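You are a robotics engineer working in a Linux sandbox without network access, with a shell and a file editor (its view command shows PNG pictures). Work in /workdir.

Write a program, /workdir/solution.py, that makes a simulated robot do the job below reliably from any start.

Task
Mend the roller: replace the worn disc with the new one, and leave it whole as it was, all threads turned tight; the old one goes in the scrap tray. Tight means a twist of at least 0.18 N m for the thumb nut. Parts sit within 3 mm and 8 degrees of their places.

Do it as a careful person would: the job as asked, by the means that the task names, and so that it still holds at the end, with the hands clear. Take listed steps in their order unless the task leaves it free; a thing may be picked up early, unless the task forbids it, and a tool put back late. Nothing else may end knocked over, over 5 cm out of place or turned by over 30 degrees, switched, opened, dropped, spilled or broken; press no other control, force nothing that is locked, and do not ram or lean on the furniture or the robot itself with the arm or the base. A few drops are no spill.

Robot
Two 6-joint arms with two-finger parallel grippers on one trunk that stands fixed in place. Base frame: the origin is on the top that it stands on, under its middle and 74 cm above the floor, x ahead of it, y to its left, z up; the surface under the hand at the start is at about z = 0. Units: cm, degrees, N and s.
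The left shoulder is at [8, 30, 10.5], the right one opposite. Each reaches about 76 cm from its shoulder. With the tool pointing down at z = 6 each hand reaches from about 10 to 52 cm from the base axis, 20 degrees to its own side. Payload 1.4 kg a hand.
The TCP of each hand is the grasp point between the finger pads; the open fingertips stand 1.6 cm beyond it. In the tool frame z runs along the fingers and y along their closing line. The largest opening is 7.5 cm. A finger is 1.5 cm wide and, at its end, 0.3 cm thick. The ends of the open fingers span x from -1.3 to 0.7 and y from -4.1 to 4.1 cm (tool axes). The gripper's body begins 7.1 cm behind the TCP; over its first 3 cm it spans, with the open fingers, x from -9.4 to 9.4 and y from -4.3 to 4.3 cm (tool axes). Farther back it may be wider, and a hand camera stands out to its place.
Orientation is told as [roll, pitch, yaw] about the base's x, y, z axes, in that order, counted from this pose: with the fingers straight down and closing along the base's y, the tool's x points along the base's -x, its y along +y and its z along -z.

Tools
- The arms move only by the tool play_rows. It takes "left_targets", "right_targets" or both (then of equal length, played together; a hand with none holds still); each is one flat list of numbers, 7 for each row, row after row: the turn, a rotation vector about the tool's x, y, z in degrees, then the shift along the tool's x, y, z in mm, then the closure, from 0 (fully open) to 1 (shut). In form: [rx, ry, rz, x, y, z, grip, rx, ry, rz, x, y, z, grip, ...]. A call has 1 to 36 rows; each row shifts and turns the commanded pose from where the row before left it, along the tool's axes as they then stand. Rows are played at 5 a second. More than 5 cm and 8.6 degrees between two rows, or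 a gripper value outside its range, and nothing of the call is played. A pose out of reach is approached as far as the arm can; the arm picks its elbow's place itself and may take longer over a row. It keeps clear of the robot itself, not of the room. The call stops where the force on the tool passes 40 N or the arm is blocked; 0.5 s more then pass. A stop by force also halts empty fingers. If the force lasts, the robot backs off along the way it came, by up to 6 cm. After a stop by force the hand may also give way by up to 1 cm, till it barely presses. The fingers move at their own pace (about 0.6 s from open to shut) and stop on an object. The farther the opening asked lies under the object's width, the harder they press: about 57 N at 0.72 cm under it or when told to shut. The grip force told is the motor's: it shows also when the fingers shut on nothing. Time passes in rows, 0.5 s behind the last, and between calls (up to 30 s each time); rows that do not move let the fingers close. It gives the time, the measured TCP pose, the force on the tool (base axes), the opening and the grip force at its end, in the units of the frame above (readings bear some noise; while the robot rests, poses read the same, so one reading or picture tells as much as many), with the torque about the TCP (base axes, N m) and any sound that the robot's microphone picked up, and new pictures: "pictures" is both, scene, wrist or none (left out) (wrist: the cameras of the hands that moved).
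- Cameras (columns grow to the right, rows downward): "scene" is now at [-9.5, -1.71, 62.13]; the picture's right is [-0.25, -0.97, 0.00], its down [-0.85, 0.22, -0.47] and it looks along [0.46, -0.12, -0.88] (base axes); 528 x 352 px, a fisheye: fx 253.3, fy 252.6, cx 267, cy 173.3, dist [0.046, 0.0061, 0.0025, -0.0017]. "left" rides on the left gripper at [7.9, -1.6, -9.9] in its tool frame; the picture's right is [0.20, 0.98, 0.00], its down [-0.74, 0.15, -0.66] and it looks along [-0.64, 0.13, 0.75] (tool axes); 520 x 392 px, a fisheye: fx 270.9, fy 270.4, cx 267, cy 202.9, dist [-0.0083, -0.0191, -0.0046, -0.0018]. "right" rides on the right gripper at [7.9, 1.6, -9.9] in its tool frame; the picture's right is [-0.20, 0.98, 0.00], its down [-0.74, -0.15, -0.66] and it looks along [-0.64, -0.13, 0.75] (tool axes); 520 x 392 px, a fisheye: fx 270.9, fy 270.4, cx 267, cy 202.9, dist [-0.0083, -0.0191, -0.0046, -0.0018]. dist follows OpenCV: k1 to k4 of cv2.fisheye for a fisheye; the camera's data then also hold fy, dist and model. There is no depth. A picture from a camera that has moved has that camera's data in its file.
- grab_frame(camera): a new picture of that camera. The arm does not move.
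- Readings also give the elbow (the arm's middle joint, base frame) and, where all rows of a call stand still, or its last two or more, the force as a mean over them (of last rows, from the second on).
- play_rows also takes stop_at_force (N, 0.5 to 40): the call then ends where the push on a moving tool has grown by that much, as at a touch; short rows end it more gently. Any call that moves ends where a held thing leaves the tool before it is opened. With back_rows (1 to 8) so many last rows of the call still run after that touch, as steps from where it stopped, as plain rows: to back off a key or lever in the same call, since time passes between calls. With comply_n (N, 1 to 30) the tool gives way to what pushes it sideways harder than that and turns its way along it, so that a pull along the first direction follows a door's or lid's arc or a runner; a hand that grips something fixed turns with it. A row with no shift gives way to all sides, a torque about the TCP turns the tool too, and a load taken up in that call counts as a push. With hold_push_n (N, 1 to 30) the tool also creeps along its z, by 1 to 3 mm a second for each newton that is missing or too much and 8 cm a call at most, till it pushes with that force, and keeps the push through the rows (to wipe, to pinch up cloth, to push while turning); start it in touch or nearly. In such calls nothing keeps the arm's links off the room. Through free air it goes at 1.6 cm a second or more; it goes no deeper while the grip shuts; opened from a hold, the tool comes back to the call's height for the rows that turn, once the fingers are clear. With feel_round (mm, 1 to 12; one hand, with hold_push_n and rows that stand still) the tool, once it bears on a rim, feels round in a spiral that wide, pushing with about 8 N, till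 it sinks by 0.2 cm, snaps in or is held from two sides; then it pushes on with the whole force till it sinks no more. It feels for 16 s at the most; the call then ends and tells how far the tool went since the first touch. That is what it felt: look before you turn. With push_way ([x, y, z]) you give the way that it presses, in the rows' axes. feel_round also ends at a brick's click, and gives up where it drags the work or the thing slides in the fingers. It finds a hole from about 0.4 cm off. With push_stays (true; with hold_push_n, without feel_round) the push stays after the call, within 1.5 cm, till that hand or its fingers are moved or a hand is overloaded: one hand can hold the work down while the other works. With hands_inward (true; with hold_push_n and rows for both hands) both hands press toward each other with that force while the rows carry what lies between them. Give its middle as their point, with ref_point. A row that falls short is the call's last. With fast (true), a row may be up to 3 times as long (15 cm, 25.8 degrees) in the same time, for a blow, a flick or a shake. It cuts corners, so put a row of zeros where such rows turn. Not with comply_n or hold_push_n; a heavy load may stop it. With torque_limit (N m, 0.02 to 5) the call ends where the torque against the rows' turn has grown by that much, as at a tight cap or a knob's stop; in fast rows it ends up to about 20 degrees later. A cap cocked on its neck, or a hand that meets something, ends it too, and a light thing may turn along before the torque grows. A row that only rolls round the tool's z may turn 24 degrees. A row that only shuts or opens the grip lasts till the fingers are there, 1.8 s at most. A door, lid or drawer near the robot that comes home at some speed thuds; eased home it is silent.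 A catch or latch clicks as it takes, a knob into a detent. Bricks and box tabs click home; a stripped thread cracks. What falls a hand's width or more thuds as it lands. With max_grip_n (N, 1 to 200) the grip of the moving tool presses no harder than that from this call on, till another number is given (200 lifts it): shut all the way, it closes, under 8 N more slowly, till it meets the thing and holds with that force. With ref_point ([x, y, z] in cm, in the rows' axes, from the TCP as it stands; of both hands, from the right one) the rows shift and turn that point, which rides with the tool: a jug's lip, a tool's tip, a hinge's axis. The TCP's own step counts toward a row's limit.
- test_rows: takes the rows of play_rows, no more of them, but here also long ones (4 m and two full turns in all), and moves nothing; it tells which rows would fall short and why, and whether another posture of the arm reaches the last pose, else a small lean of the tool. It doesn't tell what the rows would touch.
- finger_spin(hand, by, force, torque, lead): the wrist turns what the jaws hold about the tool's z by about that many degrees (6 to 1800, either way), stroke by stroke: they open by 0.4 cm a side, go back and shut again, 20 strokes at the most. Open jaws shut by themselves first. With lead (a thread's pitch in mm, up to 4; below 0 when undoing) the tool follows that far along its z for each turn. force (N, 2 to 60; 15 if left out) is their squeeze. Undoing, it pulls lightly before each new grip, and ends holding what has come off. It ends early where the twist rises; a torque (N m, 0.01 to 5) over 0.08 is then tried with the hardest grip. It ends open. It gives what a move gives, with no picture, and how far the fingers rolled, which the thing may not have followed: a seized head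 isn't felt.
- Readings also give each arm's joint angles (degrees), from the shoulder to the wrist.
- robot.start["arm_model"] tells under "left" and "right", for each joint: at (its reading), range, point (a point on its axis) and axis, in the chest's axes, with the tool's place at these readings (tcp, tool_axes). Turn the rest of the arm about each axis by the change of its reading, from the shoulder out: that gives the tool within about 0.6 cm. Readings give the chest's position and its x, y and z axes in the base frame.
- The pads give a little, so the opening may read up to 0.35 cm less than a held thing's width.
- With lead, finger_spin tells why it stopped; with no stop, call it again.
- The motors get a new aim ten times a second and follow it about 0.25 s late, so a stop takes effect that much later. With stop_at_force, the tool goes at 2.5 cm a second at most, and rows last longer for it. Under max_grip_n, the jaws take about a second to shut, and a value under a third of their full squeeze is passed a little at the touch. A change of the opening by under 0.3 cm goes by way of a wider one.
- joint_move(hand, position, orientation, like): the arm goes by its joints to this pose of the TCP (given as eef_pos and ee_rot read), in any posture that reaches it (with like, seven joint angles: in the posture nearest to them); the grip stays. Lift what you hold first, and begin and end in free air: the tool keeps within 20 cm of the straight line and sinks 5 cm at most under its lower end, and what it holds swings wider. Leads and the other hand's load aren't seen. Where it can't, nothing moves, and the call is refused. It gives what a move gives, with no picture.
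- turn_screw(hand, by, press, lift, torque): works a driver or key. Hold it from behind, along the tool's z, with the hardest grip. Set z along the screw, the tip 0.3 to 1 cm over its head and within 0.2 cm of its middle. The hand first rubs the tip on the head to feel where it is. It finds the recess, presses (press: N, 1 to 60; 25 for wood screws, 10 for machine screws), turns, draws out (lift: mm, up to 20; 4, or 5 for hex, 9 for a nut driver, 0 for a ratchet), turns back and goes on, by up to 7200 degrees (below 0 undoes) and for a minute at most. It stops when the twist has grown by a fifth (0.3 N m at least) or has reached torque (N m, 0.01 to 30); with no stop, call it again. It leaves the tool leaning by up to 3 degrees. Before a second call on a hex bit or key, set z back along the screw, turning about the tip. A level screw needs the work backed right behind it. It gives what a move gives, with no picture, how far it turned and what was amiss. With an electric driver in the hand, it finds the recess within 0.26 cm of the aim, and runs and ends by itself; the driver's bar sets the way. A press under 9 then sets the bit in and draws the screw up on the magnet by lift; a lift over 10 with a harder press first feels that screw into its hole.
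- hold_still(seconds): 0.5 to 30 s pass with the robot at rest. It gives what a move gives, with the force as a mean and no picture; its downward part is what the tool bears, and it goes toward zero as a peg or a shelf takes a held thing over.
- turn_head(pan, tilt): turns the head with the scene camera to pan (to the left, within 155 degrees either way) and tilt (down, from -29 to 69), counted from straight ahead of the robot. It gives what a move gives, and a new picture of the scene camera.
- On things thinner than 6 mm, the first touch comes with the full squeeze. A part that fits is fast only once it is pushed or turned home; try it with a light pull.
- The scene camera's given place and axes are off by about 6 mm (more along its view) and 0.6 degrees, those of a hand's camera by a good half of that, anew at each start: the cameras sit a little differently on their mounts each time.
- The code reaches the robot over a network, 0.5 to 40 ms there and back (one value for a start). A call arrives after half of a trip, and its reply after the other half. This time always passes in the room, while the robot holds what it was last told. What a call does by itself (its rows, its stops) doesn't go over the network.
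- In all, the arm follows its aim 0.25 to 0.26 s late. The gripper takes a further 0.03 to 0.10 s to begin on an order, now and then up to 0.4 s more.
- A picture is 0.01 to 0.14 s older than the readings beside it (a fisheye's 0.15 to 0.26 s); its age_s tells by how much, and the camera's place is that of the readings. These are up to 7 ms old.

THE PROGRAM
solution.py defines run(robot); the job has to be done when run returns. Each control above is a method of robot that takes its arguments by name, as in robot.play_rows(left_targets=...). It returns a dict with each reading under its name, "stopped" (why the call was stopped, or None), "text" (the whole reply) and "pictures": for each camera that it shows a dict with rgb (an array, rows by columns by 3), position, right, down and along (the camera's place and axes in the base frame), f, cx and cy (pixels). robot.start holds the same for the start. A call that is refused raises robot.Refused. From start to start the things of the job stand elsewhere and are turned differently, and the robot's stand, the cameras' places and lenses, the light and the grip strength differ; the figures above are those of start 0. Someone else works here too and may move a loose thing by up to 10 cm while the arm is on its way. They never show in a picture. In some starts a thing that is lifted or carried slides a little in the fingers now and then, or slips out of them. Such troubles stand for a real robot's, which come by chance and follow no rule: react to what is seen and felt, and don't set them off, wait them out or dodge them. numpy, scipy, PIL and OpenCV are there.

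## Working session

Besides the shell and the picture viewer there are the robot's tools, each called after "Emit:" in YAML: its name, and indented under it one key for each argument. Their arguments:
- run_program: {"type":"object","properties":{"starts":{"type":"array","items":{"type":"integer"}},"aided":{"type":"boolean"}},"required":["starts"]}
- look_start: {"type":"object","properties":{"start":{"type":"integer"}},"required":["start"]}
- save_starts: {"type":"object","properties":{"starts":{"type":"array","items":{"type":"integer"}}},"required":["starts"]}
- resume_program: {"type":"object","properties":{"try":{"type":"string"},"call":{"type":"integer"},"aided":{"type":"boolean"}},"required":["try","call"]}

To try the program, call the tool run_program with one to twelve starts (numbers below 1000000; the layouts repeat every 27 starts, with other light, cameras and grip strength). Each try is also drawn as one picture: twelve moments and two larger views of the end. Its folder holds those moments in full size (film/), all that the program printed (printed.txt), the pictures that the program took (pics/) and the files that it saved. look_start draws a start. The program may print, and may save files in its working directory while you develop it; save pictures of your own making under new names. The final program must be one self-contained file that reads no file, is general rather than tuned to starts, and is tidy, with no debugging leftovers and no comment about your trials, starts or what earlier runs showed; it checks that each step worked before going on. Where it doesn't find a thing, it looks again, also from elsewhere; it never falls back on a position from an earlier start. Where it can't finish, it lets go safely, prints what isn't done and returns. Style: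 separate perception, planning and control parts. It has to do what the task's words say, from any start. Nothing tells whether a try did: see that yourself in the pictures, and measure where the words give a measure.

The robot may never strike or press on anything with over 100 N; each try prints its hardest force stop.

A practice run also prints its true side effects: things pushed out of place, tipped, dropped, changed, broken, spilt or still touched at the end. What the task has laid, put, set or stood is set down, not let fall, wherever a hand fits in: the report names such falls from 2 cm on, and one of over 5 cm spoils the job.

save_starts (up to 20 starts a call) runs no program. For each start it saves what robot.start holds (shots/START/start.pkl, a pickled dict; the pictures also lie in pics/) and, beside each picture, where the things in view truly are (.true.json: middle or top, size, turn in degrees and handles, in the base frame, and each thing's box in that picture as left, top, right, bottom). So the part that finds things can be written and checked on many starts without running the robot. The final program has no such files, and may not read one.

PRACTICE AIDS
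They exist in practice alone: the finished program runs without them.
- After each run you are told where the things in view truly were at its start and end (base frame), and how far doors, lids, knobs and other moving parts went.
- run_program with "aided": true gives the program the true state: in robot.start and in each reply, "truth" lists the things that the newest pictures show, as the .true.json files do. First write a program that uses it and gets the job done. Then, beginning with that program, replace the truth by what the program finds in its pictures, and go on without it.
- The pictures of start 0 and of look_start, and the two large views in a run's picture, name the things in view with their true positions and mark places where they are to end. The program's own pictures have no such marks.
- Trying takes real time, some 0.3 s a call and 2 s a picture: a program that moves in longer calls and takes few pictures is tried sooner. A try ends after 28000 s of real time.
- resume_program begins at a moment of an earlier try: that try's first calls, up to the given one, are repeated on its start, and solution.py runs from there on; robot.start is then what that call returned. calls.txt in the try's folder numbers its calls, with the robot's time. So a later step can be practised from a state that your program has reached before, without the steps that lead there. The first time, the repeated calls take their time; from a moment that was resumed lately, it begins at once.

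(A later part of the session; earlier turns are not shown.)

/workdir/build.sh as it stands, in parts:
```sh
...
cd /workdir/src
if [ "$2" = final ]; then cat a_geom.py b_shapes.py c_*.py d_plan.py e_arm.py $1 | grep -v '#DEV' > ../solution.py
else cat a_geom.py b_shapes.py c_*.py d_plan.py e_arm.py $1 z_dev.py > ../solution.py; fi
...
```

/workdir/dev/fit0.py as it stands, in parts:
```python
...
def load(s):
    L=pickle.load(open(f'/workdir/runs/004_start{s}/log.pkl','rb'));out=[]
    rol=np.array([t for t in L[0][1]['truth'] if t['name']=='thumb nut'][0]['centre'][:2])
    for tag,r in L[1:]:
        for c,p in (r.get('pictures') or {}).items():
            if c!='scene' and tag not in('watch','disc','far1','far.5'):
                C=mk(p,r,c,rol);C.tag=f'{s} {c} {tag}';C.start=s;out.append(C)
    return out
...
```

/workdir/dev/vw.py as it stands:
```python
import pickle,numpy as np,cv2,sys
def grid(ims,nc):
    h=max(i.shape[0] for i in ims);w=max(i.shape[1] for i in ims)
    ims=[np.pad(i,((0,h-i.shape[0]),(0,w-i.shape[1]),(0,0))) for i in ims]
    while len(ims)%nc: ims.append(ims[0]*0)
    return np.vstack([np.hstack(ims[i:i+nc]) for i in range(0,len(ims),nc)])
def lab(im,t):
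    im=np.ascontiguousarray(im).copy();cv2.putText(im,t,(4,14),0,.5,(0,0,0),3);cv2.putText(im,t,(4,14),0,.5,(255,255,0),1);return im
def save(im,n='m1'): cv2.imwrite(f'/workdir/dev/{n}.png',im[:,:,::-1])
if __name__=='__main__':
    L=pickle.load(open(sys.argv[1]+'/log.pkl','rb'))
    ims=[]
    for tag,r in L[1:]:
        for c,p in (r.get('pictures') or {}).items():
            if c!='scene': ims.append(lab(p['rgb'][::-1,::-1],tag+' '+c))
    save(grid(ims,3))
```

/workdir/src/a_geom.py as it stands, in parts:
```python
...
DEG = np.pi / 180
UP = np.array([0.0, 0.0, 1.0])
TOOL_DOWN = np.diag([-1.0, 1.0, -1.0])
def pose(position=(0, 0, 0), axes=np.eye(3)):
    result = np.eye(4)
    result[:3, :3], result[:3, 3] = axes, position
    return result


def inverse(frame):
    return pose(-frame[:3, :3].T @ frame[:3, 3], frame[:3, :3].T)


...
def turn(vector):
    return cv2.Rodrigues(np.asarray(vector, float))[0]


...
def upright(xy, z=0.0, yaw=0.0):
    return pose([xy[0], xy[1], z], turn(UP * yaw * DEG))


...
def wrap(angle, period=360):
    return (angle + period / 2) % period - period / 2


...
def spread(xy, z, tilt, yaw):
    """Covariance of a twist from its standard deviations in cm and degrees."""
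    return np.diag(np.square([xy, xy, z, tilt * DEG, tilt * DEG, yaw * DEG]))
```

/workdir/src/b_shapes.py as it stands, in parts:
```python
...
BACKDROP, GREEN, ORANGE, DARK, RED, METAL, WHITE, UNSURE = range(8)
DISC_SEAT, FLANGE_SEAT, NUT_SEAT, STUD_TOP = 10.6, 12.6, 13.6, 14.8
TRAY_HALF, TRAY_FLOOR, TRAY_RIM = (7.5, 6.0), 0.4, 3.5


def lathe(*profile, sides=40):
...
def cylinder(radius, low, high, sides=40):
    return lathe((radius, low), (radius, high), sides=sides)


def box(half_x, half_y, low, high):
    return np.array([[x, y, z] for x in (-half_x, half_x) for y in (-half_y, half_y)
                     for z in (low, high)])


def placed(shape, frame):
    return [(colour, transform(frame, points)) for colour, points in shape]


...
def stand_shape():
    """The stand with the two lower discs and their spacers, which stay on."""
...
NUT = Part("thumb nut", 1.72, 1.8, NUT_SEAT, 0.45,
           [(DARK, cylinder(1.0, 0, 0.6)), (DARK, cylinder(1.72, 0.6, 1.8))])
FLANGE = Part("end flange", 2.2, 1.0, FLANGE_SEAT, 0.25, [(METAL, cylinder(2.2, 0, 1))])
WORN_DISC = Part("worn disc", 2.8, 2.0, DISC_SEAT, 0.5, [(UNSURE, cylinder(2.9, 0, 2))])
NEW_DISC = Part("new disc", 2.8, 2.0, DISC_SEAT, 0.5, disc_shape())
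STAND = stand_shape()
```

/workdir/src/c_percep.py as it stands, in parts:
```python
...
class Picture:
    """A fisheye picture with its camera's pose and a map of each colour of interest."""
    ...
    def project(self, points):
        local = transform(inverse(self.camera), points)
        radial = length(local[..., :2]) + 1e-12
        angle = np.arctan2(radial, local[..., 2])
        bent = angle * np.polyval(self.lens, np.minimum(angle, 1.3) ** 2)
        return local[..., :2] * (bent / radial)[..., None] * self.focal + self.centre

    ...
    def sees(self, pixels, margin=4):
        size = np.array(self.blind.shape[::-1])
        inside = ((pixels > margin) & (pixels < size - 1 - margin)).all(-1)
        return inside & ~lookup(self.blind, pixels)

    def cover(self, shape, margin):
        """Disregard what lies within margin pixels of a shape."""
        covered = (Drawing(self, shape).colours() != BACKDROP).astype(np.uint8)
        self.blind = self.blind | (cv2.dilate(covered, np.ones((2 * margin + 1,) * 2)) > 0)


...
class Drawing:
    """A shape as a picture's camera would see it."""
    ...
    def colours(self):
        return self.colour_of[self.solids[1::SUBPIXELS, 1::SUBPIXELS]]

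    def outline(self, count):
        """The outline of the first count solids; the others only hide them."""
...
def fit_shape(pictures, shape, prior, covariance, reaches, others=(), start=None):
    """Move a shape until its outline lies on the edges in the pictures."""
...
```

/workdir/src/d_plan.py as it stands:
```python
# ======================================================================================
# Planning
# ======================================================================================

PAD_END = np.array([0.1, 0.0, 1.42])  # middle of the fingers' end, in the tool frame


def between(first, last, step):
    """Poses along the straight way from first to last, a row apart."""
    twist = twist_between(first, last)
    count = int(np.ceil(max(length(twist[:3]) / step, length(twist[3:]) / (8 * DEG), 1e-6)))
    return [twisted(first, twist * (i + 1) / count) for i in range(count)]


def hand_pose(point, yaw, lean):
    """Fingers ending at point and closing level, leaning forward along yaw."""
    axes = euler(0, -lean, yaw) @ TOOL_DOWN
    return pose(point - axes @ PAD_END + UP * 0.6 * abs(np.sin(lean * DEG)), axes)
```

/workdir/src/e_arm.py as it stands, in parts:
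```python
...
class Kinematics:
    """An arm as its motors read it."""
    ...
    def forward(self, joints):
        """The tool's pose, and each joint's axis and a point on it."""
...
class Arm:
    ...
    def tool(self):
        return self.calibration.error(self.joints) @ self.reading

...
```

```bash
cd /workdir/src; cat > c_scene.py <<'E'
CELL = 0.25
TABLE = np.stack(np.meshgrid(np.arange(0, 60, CELL), np.arange(-52, 52, CELL), [0.0],
                             indexing="ij"), axis=-1)[:, :, 0]


def plan_view(picture, image, height):
    """An image laid out on the table's grid at some height; zero where it is not seen."""
    pixels = picture.project(TABLE + UP * height).astype(np.float32)
    return cv2.remap(image.astype(np.float32), pixels, None, cv2.INTER_LINEAR) * picture.sees(pixels)


def colour_view(picture, colour, height):
    return plan_view(picture, picture.colours[..., colour - 1], height)


def mean_over(view, region, extent, yaw=0.0):
    """For each cell, a plan view's mean over region(x, y), which is centred on that cell."""
    steps = np.arange(-round(extent / CELL), round(extent / CELL) + 1) * CELL
    offsets = np.stack(np.meshgrid(steps, steps, indexing="ij"), -1) @ turn(UP * yaw * DEG)[:2, :2]
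    kernel = region(offsets[..., 0], offsets[..., 1]).astype(np.float32)
    return cv2.filter2D(view, -1, kernel / kernel.sum(), borderType=cv2.BORDER_CONSTANT)


def ring_mean(view, inner, outer):
    return mean_over(view, lambda x, y: (np.hypot(x, y) >= inner) & (np.hypot(x, y) <= outer), outer)


def best_cell(score):
    cell = np.unravel_index(score.argmax(), score.shape)
    return float(score[cell]), TABLE[cell]


def best_placing(score_for_yaw, yaws):
    (score, point), yaw = max(((best_cell(score_for_yaw(yaw)), yaw) for yaw in yaws),
                              key=lambda found: found[0][0])
    return score, upright(point, 0, yaw)


def find_stand(picture, shape):
    """The stand's pose: a green plate with orange above it."""
    score, point = best_cell(ring_mean(colour_view(picture, GREEN, 1.2), 0, 4)
                             * ring_mean(colour_view(picture, ORANGE, 6.5), 0, 2))
    if score < 0.15:
        return None
    fits = [fit_shape([picture], shape, upright(point, 0, yaw), spread(2, 0.01, 0.01, 20),
                      (8, 6, 4, 3, 2, 2)) for yaw in (0, 45, 90, -45)]
    fit = max(fits, key=lambda candidate: candidate.matched)
    note('stand', score, fit.matched, fit.share, _pp(fit.frame))  #DEV
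    return fit.frame if fit.share > 0.5 else None


def find_tray(picture):
    """The tray's pose: a large red rectangle, which may be partly hidden."""
    red = colour_view(picture, RED, 2)
    pale = plan_view(picture, picture.balanced.min(2) > 0.6, 2)

    def score(yaw):
        inside = lambda x, y: (np.abs(x) < TRAY_HALF[0]) & (np.abs(y) < TRAY_HALF[1])
        return mean_over(red - pale, inside, 10, yaw)

    share, frame = best_placing(score, range(0, 180, 10))
    if share < 0.3:
        return None
    fits = [fit_shape([picture], TRAY, frame @ upright((0, 0), 0, yaw), spread(3, 0.1, 0.2, 20),
                      (20, 15, 10, 6, 4, 3)) for yaw in (0, 90)]
    fit = max(fits, key=lambda candidate: candidate.share)
    note('tray', share, fit.matched, fit.share, _pp(fit.frame))  #DEV
    return fit.frame if fit.share > 0.4 and fit.matched > 20 else None


def print_map(picture):
    """Where a picture has fine dark detail, as the bare table has not."""
    grey = picture.balanced.min(2)
    return cv2.morphologyEx(grey, cv2.MORPH_BLACKHAT, np.ones((9, 9))) > 0.12


def find_leaflet(picture):
    """The middle of the leaflet's front edge, with x pointing to its back."""
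    printed = cv2.dilate(print_map(picture).astype(np.uint8), np.ones((3, 3)))
    printed = cv2.morphologyEx(printed, cv2.MORPH_CLOSE, np.ones((25, 25)))
    view = plan_view(picture, printed - 0.3, 0)

    def score(yaw):
        face = lambda x, y: (x > 0) & (x < 10) & (np.abs(y) < LEAFLET_HALF_WIDTH)
        return mean_over(view, face, 25, yaw)

    share, frame = best_placing(score, range(-24, 25, 3))
    note('leaflet', share, _pp(frame))  #DEV
    return frame if share > 0.1 else None


E
python3 - <<'E'
s=open('b_shapes.py').read()
s=s.replace("STAND = stand_shape()\n","STAND = stand_shape()\nTRAY = [(RED, np.vstack([cylinder(0.8, 0, TRAY_RIM, 16) + corner\n                         for corner in box(TRAY_HALF[0] - 0.8, TRAY_HALF[1] - 0.8, 0, 0)]))]\n")
s=s.replace("0.4, 3.5\n","0.4, 3.5\nLEAFLET_HALF_WIDTH = 21\n")
open('b_shapes.py','w').write(s)
E
cat > ../dev/sol.py <<'E'
# offline import of the dev build's parts
import sys,glob,pickle,json;sys.path.insert(0,'/workdir/dev')
from vw import *
import os
for f in ['a_geom','b_shapes']+[os.path.basename(x)[:-3] for x in sorted(glob.glob('/workdir/src/c_*.py'))]+['d_plan','e_arm']+['f_job']*os.path.exists('/workdir/src/f_job.py'): exec(compile(open(f'/workdir/src/{f}.py').read(),f'/workdir/src/{f}.py','exec'))
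np.set_printoptions(precision=2,suppress=True,linewidth=220)
NOTES=[];VERB=[0]
def note(*a):
    NOTES.append(a)
    if VERB[0]: print(*[('%.2f'%x if isinstance(x,(float,np.floating)) else x) for x in a])
def _pp(T): return np.r_[T[:3, 3], Rotation.from_matrix(T[:3, :3]).as_euler('xyz', degrees=True)]
def _tp(T): return np.r_[T[:3, 3], Rotation.from_matrix(T[:3, :3] @ TOOL_DOWN).as_euler('xyz', degrees=True)]
pp,tp=_pp,_tp
def shot(s): return pickle.load(open(f'/workdir/shots/{s}/start.pkl','rb')),json.load(open(f'/workdir/shots/{s}/pics/000_scene.true.json'))['things']
def overlay(pic,shape,centre,hw=(60,60),z=3,count=None,text='',flip=True):
    c=pic.project(centre);x0,y0=int(c[0]-hw[0]),int(c[1]-hw[1])
    im=np.pad(pic.rgb,((300,300),(300,300),(0,0)))[300+y0:300+y0+2*hw[1],300+x0:300+x0+2*hw[0]]
    im=cv2.resize(im,None,fx=z,fy=z,interpolation=cv2.INTER_CUBIC)
    if shape:
        for p in Drawing(pic,shape).outline(count or len(shape)).pixels[::2]: cv2.circle(im,tuple(np.round(((p-[x0,y0]+.5)*z-.5)*8).astype(int)),6,(0,255,255),-1,16,3)
    return lab(im[::-1,::-1] if flip else im,text)
E
cat > ../dev/t_scene.py <<'E'
from sol import *
import time
shape=STAND+sum([placed(p.shape,pose(UP*p.seat)) for p in(WORN_DISC,FLANGE,NUT)],[])
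E=[]
for s in range(40):
    st,T=shot(s);T={t['name']:t for t in T};p=Picture(st['pictures']['scene']);t0=time.time()
    for side in('left','right'):
        K=Kinematics(st,side);tool,_,P=K.forward(K.rest);P=np.vstack([K.foot,P[1:],tool[:3,3]])
        p.cover([(DARK,np.vstack([box(4,4,-4,4)+a,box(4,4,-4,4)+b])) for a,b in zip(P,P[1:])],0)
    a=find_stand(p,shape);sa=NOTES[-1][3];p.cover(placed(shape,a),3);b=find_tray(p);sb=NOTES[-1][3];c=find_leaflet(p)
    L=T['roller leaflet'];Lf=upright(L['centre'],0,L['yaw']+90)@pose([-9.65,0,0])
    ea=np.r_[pp(a)[:2]-T['thumb nut']['centre'][:2],pp(a)[5],sa]
    eb=np.r_[pp(b)[:2]-T['scrap tray']['centre'][:2],wrap(pp(b)[5]-T['scrap tray']['yaw'],180),sb] if b is not None else np.full(4,np.nan)
    E.append(np.r_[ea,eb,pp(inverse(Lf)@c)[[0,1,5]],NOTES[-1][1]])
E=np.array(E);print(time.time()-t0)
for f in(np.nanmean,np.nanstd,np.nanmin,np.nanmax):print(f(E,0))
print(np.nonzero(np.isnan(E[:,4])))
E
cd ../dev; python3 t_scene.py
```

```text
0.42022252082824707
[ 0.14  0.15  0.05  0.75  0.31  0.35  0.09  0.72  6.15  0.9  -6.65  0.68]
[ 0.51  0.49  0.43  0.05  0.72  0.6  20.03  0.14  2.64  2.36 14.32  0.04]
[ -1.08  -0.91  -0.71   0.65  -1.6   -0.74 -89.33   0.46  -0.54  -6.   -31.     0.57]
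[ 1.06  1.05  0.88  0.86  2.62  1.61 89.64  0.96 11.83  8.98 25.    0.7 ]
(array([], dtype=int64),)
```

```bash
cd /workdir; ls; cat build.sh; wc -l src/*; cat src/a_geom.py src/b_shapes.py
```

```text
__pycache__
build.sh
dev
pics
runs
shots
solution.py
src
start0
#!/bin/bash
# build.sh MAIN [final]: dev build keeps #DEV lines and the recorder
cd /workdir/src
if [ "$2" = final ]; then cat a_geom.py b_shapes.py c_*.py d_plan.py e_arm.py $1 | grep -v '#DEV' > ../solution.py
else cat a_geom.py b_shapes.py c_*.py d_plan.py e_arm.py $1 z_dev.py > ../solution.py; fi
python3 -m py_compile ../solution.py
   94 src/a_geom.py
   81 src/b_shapes.py
  216 src/c_percep.py
   91 src/c_scene.py
   20 src/d_plan.py
  217 src/e_arm.py
   29 src/x1.py
   34 src/z_dev.py
  782 total
"""Mend the roller: take off nut, flange and worn disc, fit the new disc, close it up again.

Lengths are in cm. A pose is a 4 x 4 matrix in the base frame; a twist is a shift and a
rotation vector (radians) about a named point. The roller's stand is the landmark: each hand
camera is located against it, which calibrates the arm that carries the camera.
"""
from dataclasses import dataclass

import cv2
import numpy as np
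from scipy.spatial.transform import Rotation

# ======================================================================================
# Geometry
# ======================================================================================

DEG = np.pi / 180
UP = np.array([0.0, 0.0, 1.0])
TOOL_DOWN = np.diag([-1.0, 1.0, -1.0])


def pose(position=(0, 0, 0), axes=np.eye(3)):
    result = np.eye(4)
    result[:3, :3], result[:3, 3] = axes, position
    return result


def inverse(frame):
    return pose(-frame[:3, :3].T @ frame[:3, 3], frame[:3, :3].T)


def transform(frame, points):
    return np.asarray(points, float) @ frame[:3, :3].T + frame[:3, 3]


def turn(vector):
    return cv2.Rodrigues(np.asarray(vector, float))[0]


def turn_of(axes):
    return Rotation.from_matrix(axes).as_rotvec()


def euler(roll, pitch, yaw):
    return Rotation.from_euler("xyz", [roll, pitch, yaw], degrees=True).as_matrix()


def upright(xy, z=0.0, yaw=0.0):
    return pose([xy[0], xy[1], z], turn(UP * yaw * DEG))


def shifted(frame, shift):
    return pose(shift) @ frame


def turned(frame, vector, centre):
    axes = turn(vector)
    return pose(centre - axes @ centre, axes) @ frame


def twisted(frame, twist):
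    """The frame after a twist about its own origin."""
    return pose(frame[:3, 3] + twist[:3], turn(twist[3:]) @ frame[:3, :3])


def twist_between(first, second):
    return np.r_[second[:3, 3] - first[:3, 3], turn_of(second[:3, :3] @ first[:3, :3].T)]


def bearing(vector):
    return np.arctan2(vector[1], vector[0]) / DEG


def heading(yaw):
    return np.array([np.cos(yaw * DEG), np.sin(yaw * DEG), 0.0])


def wrap(angle, period=360):
    return (angle + period / 2) % period - period / 2


def tilt_of(frame):
    return np.arccos(np.clip(frame[2, 2], -1, 1)) / DEG


def length(vector):
    return np.linalg.norm(vector, axis=-1)


def spread(xy, z, tilt, yaw):
    """Covariance of a twist from its standard deviations in cm and degrees."""
    return np.diag(np.square([xy, xy, z, tilt * DEG, tilt * DEG, yaw * DEG]))


# ======================================================================================
# Shapes: each is a list of convex solids, given as (colour, corner points)
# ======================================================================================

BACKDROP, GREEN, ORANGE, DARK, RED, METAL, WHITE, UNSURE = range(8)

DISC_SEAT, FLANGE_SEAT, NUT_SEAT, STUD_TOP = 10.6, 12.6, 13.6, 14.8
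TRAY_HALF, TRAY_FLOOR, TRAY_RIM = (7.5, 6.0), 0.4, 3.5
LEAFLET_HALF_WIDTH = 21


def lathe(*profile, sides=40):
    """Corner points of a body of revolution from (radius, height) pairs."""
    angle = np.arange(sides) * 2 * np.pi / sides
    return np.vstack([np.c_[r * np.cos(angle), r * np.sin(angle), np.full(sides, z)]
                      for r, z in profile])


def cylinder(radius, low, high, sides=40):
    return lathe((radius, low), (radius, high), sides=sides)


def box(half_x, half_y, low, high):
    return np.array([[x, y, z] for x in (-half_x, half_x) for y in (-half_y, half_y)
                     for z in (low, high)])


def placed(shape, frame):
    return [(colour, transform(frame, points)) for colour, points in shape]


def disc_shape():
    spoke = lathe((0.275, 1.5), (0.19, 2.79), sides=10)[:, [2, 0, 1]]
    return [(ORANGE, cylinder(1.66, 0, 2))] + [
        (ORANGE, transform(upright((0, 0), z, yaw), spoke))
        for yaw in range(10, 360, 20) for z in (0.35, 1.0, 1.65)]


def stand_shape():
    """The stand with the two lower discs and their spacers, which stay on."""
    plate = np.vstack([box(3.97, 4.28, 0.19, 1.01), box(3.78, 4.47, 0.19, 1.01),
                       box(3.78, 4.28, 0, 1.2)])
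    shape = [(GREEN, plate), (GREEN, box(1.16, 6.68, 0, 0.48)),
             (GREEN, lathe((2.49, 1.2), (2.2, 4.18))), (WHITE, cylinder(2.18, 4.18, 5))]
    shape += [(WHITE, cylinder(0.45, 0.48, 0.79, 16) + [0, y, 0]) for y in (-5.73, 5.73)]
    for z in (5.0, 7.8):
        shape += placed(disc_shape() + [(WHITE, cylinder(1.55, 2, 2.8))], pose(UP * z))
    return shape


def finger_shape(opening):
    """Both fingers in the tool frame."""
    tip = [[0.7, 0, 1.42], [0.7, 0.28, 1.42], [-0.46, 0, 1.4], [-0.46, 0.28, 1.4]]
    waist = [[0.7, 0.1, -0.9], [0.7, 0.76, -1.22], [-2.68, 0.1, -0.9]]
    root = [[0.7, 2.53, -5.47], [-5.72, 0.25, -4.9], [1.0, 0.3, -6.2], [0.7, 2.53, -6.2],
            [-6.0, 0.3, -7.0]]
    return [(DARK, (np.array(points) + [0, opening / 2, 0]) * [1, side, 1])
            for side in (-1, 1) for points in (tip + waist, waist + root)]


@dataclass(eq=False)
class Part:
    """A round part; its own frame has its origin in the middle of its underside."""
    name: str
    radius: float
    height: float
    seat: float        # height of its underside on the roller
    tip_height: float  # how far above its underside the fingertips end when they hold it
    shape: list


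NUT = Part("thumb nut", 1.72, 1.8, NUT_SEAT, 0.45,
           [(DARK, cylinder(1.0, 0, 0.6)), (DARK, cylinder(1.72, 0.6, 1.8))])
FLANGE = Part("end flange", 2.2, 1.0, FLANGE_SEAT, 0.25, [(METAL, cylinder(2.2, 0, 1))])
WORN_DISC = Part("worn disc", 2.8, 2.0, DISC_SEAT, 0.5, [(UNSURE, cylinder(2.9, 0, 2))])
NEW_DISC = Part("new disc", 2.8, 2.0, DISC_SEAT, 0.5, disc_shape())
STAND = stand_shape()
TRAY = [(RED, np.vstack([cylinder(0.8, 0, TRAY_RIM, 16) + corner
                         for corner in box(TRAY_HALF[0] - 0.8, TRAY_HALF[1] - 0.8, 0, 0)]))]
```

```bash
cd /workdir; cat src/c_percep.py src/c_scene.py
```

```text
# ======================================================================================
# Perception
# ======================================================================================

SUBPIXELS = 3
EDGE_NOISE = 0.6  # px; generous, as neighbouring edge points err alike
COLOUR_CODE = np.vstack([np.zeros(4), np.eye(4), np.zeros((3, 4))])


class Picture:
    """A fisheye picture with its camera's pose and a map of each colour of interest."""

    def __init__(self, data):
        self.rgb = np.asarray(data["rgb"])
        self.focal = np.array([data["f"], data.get("fy", data["f"])])
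        self.centre = np.array([data["cx"], data["cy"]])
        self.lens = np.r_[np.asarray(data["dist"])[::-1], 1.0]
        axes = np.array([data["right"], data["down"], data["along"]]).T
        self.camera = pose(data["position"], Rotation.from_matrix(axes).as_matrix())
        self.smooth = cv2.GaussianBlur(self.rgb.astype(np.float32), (0, 0), 0.6)
        rows, columns = np.indices(self.rgb.shape[:2])
        off_centre = np.hypot(rows - rows.mean(), columns - columns.mean())
        vignette = (self.smooth.max(2) < 20) & (off_centre > 0.46 * columns.shape[1])
        self.blind = cv2.dilate(vignette.astype(np.uint8), np.ones((7, 7))) > 0
        self.colours = self._colour_maps()

    def _colour_maps(self):
        """How green, orange, dark and red each pixel is, the pale surroundings being white."""
        grey = self.smooth.mean(2)
        pale = (grey >= np.percentile(grey, 60)) & (grey <= np.percentile(grey, 90))
        self.balanced = self.smooth / np.median(self.smooth[pale], axis=0)
        r, g, b = np.moveaxis(self.balanced, 2, 0)
        green = ((g - r) / (g + r + 0.1) - 0.03) / 0.08
        warm = np.clip(((r - g) / (r + g + 0.1) - 0.08) / 0.17, 0, 1)
        dark = (0.75 - self.balanced.mean(2)) / 0.35
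        red = warm * np.clip((0.16 - (g - b) / (np.abs(r - b) + 0.02)) / 0.08, 0, 1)
        return np.clip(np.dstack([green, warm, dark, red]), 0, 1).astype(np.float32)

    def project(self, points):
        local = transform(inverse(self.camera), points)
        radial = length(local[..., :2]) + 1e-12
        angle = np.arctan2(radial, local[..., 2])
        bent = angle * np.polyval(self.lens, np.minimum(angle, 1.3) ** 2)
        return local[..., :2] * (bent / radial)[..., None] * self.focal + self.centre

    def rays(self, pixels):
        flat = (np.asarray(pixels, float) - self.centre) / self.focal
        angle = bent = length(flat) + 1e-12
        for _ in range(10):
            angle = bent / np.polyval(self.lens, angle ** 2)
        local = np.concatenate([flat * (np.sin(angle) / bent)[..., None],
                                np.cos(angle)[..., None]], axis=-1)
        return local @ self.camera[:3, :3].T

    def sees(self, pixels, margin=4):
        size = np.array(self.blind.shape[::-1])
        inside = ((pixels > margin) & (pixels < size - 1 - margin)).all(-1)
        return inside & ~lookup(self.blind, pixels)

    def cover(self, shape, margin):
        """Disregard what lies within margin pixels of a shape."""
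        covered = (Drawing(self, shape).colours() != BACKDROP).astype(np.uint8)
        self.blind = self.blind | (cv2.dilate(covered, np.ones((2 * margin + 1,) * 2)) > 0)


def lookup(image, pixels):
    index = np.round(pixels).astype(int)
    return image[np.clip(index[..., 1], 0, image.shape[0] - 1),
                 np.clip(index[..., 0], 0, image.shape[1] - 1)]


@dataclass
class Outline:
    """Points on the visible borders between solids of unlike colour."""
    points: np.ndarray
    pixels: np.ndarray
    normals: np.ndarray
    inner: np.ndarray
    outer: np.ndarray


class Drawing:
    """A shape as a picture's camera would see it."""

    def __init__(self, picture, shape):
        self.picture = picture
        self.colour_of = np.array([BACKDROP] + [colour for colour, _ in shape])
        self.solids = np.zeros(np.multiply(picture.blind.shape, SUBPIXELS), np.uint16)
        corners = np.vstack([points for _, points in shape])
        first = np.cumsum([0] + [len(points) for _, points in shape])
        local = transform(inverse(picture.camera), corners)
        flat = (local[:, :2] / np.maximum(local[:, 2:], 0.1)).astype(np.float32)
        pixels = picture.project(corners)
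        samples = [np.zeros((0, 7))]
        # Of stacked solids, those nearer to the camera's height hide the others.
        height_gap = [abs(points[:, 2].mean() - picture.camera[2, 3]) for _, points in shape]
        for i in np.argsort(height_gap, kind="stable")[::-1]:
            if local[first[i]:first[i + 1], 2].min() < 0.1:
                continue
            hull = first[i] + cv2.convexHull(flat[first[i]:first[i + 1]], returnPoints=False)[:, 0]
            hull = np.append(hull, hull[0])
            run = np.append(0, np.cumsum(length(np.diff(pixels[hull], axis=0))))
            sides = np.diff(corners[hull], axis=0)
            along = np.interp(np.arange(0.5, run[-1], 2.0), run, np.arange(len(hull)))
            side = along.astype(int)
            points = corners[hull[side]] + (along - side)[:, None] * sides[side]
            samples.append(np.column_stack([points, sides[side], np.full(len(side), i + 1)]))
            polygon = pixels[hull[:-1]]
            if run[-1] > 150:  # the lens bends long sides
                order = np.argsort(np.append(np.arange(len(sides)), along))
                polygon = np.vstack([polygon, picture.project(points)])[order]
            cv2.fillPoly(self.solids, [np.round(8 * self._fine(polygon)).astype(np.int32)],
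                         int(i) + 1, shift=3)
        self.samples = np.vstack(samples)

    @staticmethod
    def _fine(pixels):
        return pixels * SUBPIXELS + SUBPIXELS // 2

    def colours(self):
        return self.colour_of[self.solids[1::SUBPIXELS, 1::SUBPIXELS]]

    def outline(self, count):
        """The outline of the first count solids; the others only hide them."""
        samples = self.samples[self.samples[:, 6] <= count]
        points, solid = samples[:, :3], samples[:, 6].astype(int)
        pixels = self.picture.project(points)
        tangents = self.picture.project(points + 1e-3 * samples[:, 3:6]) - pixels
        normals = tangents[:, ::-1] * [1, -1] / (length(tangents)[:, None] + 1e-15)
        deep, near, out, far = (lookup(self.solids, self._fine(pixels + step * normals))
                                for step in (-2, -0.5, 0.7, 2))
        inner, outer = self.colour_of[solid], self.colour_of[out]
        keep = ((near == solid) & (self.colour_of[deep] == inner) & (self.colour_of[far] == outer)
                & (inner != outer) & (inner != UNSURE) & (outer != UNSURE)
                & self.picture.sees(pixels))
        return Outline(points[keep], pixels[keep], normals[keep], inner[keep], outer[keep])


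def find_edges(picture, outline, reach):
    """Distance along each normal to the picture's best matching edge, and its weight."""
    steps = np.arange(-reach - 2, reach + 2.01, 0.5)
    probes = (outline.pixels[:, None] + steps[:, None] * outline.normals[:, None])
    probes = probes.astype(np.float32)
    rgb = cv2.remap(picture.smooth, probes, None, cv2.INTER_CUBIC)
    colours = cv2.remap(picture.colours, probes, None, cv2.INTER_LINEAR)
    likeness = np.einsum("nsk,nk->ns", colours,
                         COLOUR_CODE[outline.inner] - COLOUR_CODE[outline.outer])
    fitting = np.clip(likeness[:, :-8] - likeness[:, 8:], 0, 1)
    fitting[(outline.inner == METAL) & (outline.outer == BACKDROP)] = 1
    slope = length(rgb[:, 2:] - rgb[:, :-2])[:, 2:-2]
    before, here, after = slope[:, :-2], slope[:, 1:-1], slope[:, 2:]
    steps = steps[4:-4]
    score = np.sqrt(here) * fitting * (here >= before) * (here >= after)
    score *= np.exp(-0.5 * (steps / reach) ** 2)
    best = np.arange(len(score)), score.argmax(1)
    bend = np.minimum(before[best] - 2 * here[best] + after[best], -1e-6)
    offset = steps[best[1]] + 0.25 * (before[best] - after[best]) / bend
    weight = (score[best] > 0) * (fitting[best] > 0.25) * np.clip((here[best] - 3) / 25, 0, 1)
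    return np.where(weight > 0, offset, 0), weight


@dataclass
class Fit:
    frame: np.ndarray
    covariance: np.ndarray  # of a twist about the frame's origin
    matched: int            # outline points that lie on an edge of the picture
    share: float            # their share of all visible outline points


def fit_shape(pictures, shape, prior, covariance, reaches, others=(), start=None):
    """Move a shape until its outline lies on the edges in the pictures."""
    frame = prior if start is None else start
    stiffness = np.linalg.inv(covariance)
    for reach in reaches:
        rows = [np.zeros((0, 8))]
        for picture in pictures:
            outline = Drawing(picture, placed(shape, frame) + list(others)).outline(len(shape))
            if len(outline.points):
                moves = picture.project(outline.points + 1e-4 * np.eye(3)[:, None])
                by_shift = ((moves - outline.pixels) * outline.normals).sum(2).T / 1e-4
                by_turn = np.cross(outline.points - frame[:3, 3], by_shift)
                rows.append(np.column_stack([by_shift, by_turn,
                                             *find_edges(picture, outline, reach)]))
        rows = np.vstack(rows)
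        slopes, offset, found = rows[:, :6], rows[:, 6], rows[:, 7]
        pull, twist = stiffness @ twist_between(frame, prior), np.zeros(6)
        for scale in reach / np.array([1, 2, 4, 4, 4]):
            weight = found / (1 + ((offset - slopes @ twist) / scale) ** 2) ** 2
            weight /= max(EDGE_NOISE, scale) ** 2
            information = stiffness + slopes.T @ (slopes * weight[:, None])
            twist = np.linalg.solve(information, slopes.T @ (weight * offset) + pull)
        frame = twisted(frame, twist)
    matched = int(((found > 0.05) & (np.abs(offset - slopes @ twist) < 0.8)).sum())
    return Fit(frame, np.linalg.inv(information), matched, matched / max(len(found), 1))


def slide_onto_colours(picture, shape, frame, reach):
    """The frame, moved across the view to where the shape's colours match best."""
    drawn = Drawing(picture, placed(shape, frame)).colours()
    left, top, width, height = cv2.boundingRect(cv2.dilate(
        (drawn != BACKDROP).astype(np.uint8), np.ones((17, 17))))
    if not width:
        return frame
    score = 0
    for colour in (GREEN, ORANGE):
        stencil = (drawn == colour).astype(np.float32)
        stencil = (stencil - 0.7 * cv2.blur(stencil, (21, 21)))[top:top + height, left:left + width]
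        seen = np.pad(picture.colours[..., colour - 1], reach)
        seen = seen[top:top + height + 2 * reach, left:left + width + 2 * reach]
        score = score + cv2.matchTemplate(seen, stencil, cv2.TM_CCORR)
    middle = transform(frame, np.vstack([points for _, points in shape]).mean(0))
    eye = picture.camera[:3, 3]
    ray = picture.rays(picture.project(middle) + cv2.minMaxLoc(score)[3] - reach)
    return shifted(frame, eye + ray * length(middle - eye) - middle)


CELL = 0.25
TABLE = np.stack(np.meshgrid(np.arange(0, 60, CELL), np.arange(-52, 52, CELL), [0.0],
                             indexing="ij"), axis=-1)[:, :, 0]


def plan_view(picture, image, height):
    """An image laid out on the table's grid at some height; zero where it is not seen."""
    pixels = picture.project(TABLE + UP * height).astype(np.float32)
    return cv2.remap(image.astype(np.float32), pixels, None, cv2.INTER_LINEAR) * picture.sees(pixels)


def colour_view(picture, colour, height):
    return plan_view(picture, picture.colours[..., colour - 1], height)


def mean_over(view, region, extent, yaw=0.0):
    """For each cell, a plan view's mean over region(x, y), which is centred on that cell."""
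    steps = np.arange(-round(extent / CELL), round(extent / CELL) + 1) * CELL
    offsets = np.stack(np.meshgrid(steps, steps, indexing="ij"), -1) @ turn(UP * yaw * DEG)[:2, :2]
    kernel = region(offsets[..., 0], offsets[..., 1]).astype(np.float32)
    return cv2.filter2D(view, -1, kernel / kernel.sum(), borderType=cv2.BORDER_CONSTANT)


def ring_mean(view, inner, outer):
    return mean_over(view, lambda x, y: (np.hypot(x, y) >= inner) & (np.hypot(x, y) <= outer), outer)


def best_cell(score):
    cell = np.unravel_index(score.argmax(), score.shape)
    return float(score[cell]), TABLE[cell]


def best_placing(score_for_yaw, yaws):
    (score, point), yaw = max(((best_cell(score_for_yaw(yaw)), yaw) for yaw in yaws),
                              key=lambda found: found[0][0])
    return score, upright(point, 0, yaw)


def find_stand(picture, shape):
    """The stand's pose: a green plate with orange above it."""
    score, point = best_cell(ring_mean(colour_view(picture, GREEN, 1.2), 0, 4)
                             * ring_mean(colour_view(picture, ORANGE, 6.5), 0, 2))
    if score < 0.15:
        return None
    fits = [fit_shape([picture], shape, upright(point, 0, yaw), spread(2, 0.01, 0.01, 20),
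                      (8, 6, 4, 3, 2, 2)) for yaw in (0, 45, 90, -45)]
    fit = max(fits, key=lambda candidate: candidate.matched)
    note('stand', score, fit.matched, fit.share, _pp(fit.frame))  #DEV
    return fit.frame if fit.share > 0.5 else None


def find_tray(picture):
    """The tray's pose: a large red rectangle, which may be partly hidden."""
    red = colour_view(picture, RED, 2)
    pale = plan_view(picture, picture.balanced.min(2) > 0.6, 2)

    def score(yaw):
        inside = lambda x, y: (np.abs(x) < TRAY_HALF[0]) & (np.abs(y) < TRAY_HALF[1])
        return mean_over(red - pale, inside, 10, yaw)

    share, frame = best_placing(score, range(0, 180, 10))
    if share < 0.3:
        return None
    fits = [fit_shape([picture], TRAY, frame @ upright((0, 0), 0, yaw), spread(3, 0.1, 0.2, 20),
                      (20, 15, 10, 6, 4, 3)) for yaw in (0, 90)]
    fit = max(fits, key=lambda candidate: candidate.share)
    note('tray', share, fit.matched, fit.share, _pp(fit.frame))  #DEV
    return fit.frame if fit.share > 0.4 and fit.matched > 20 else None


def print_map(picture):
    """Where a picture has fine dark detail, as the bare table has not."""
    grey = picture.balanced.min(2)
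    return cv2.morphologyEx(grey, cv2.MORPH_BLACKHAT, np.ones((9, 9))) > 0.12


def find_leaflet(picture):
    """The middle of the leaflet's front edge, with x pointing to its back."""
    printed = cv2.dilate(print_map(picture).astype(np.uint8), np.ones((3, 3)))
    printed = cv2.morphologyEx(printed, cv2.MORPH_CLOSE, np.ones((25, 25)))
    view = plan_view(picture, printed - 0.3, 0)

    def score(yaw):
        face = lambda x, y: (x > 0) & (x < 10) & (np.abs(y) < LEAFLET_HALF_WIDTH)
        return mean_over(view, face, 25, yaw)

    share, frame = best_placing(score, range(-24, 25, 3))
    note('leaflet', share, _pp(frame))  #DEV
    return frame if share > 0.1 else None
```

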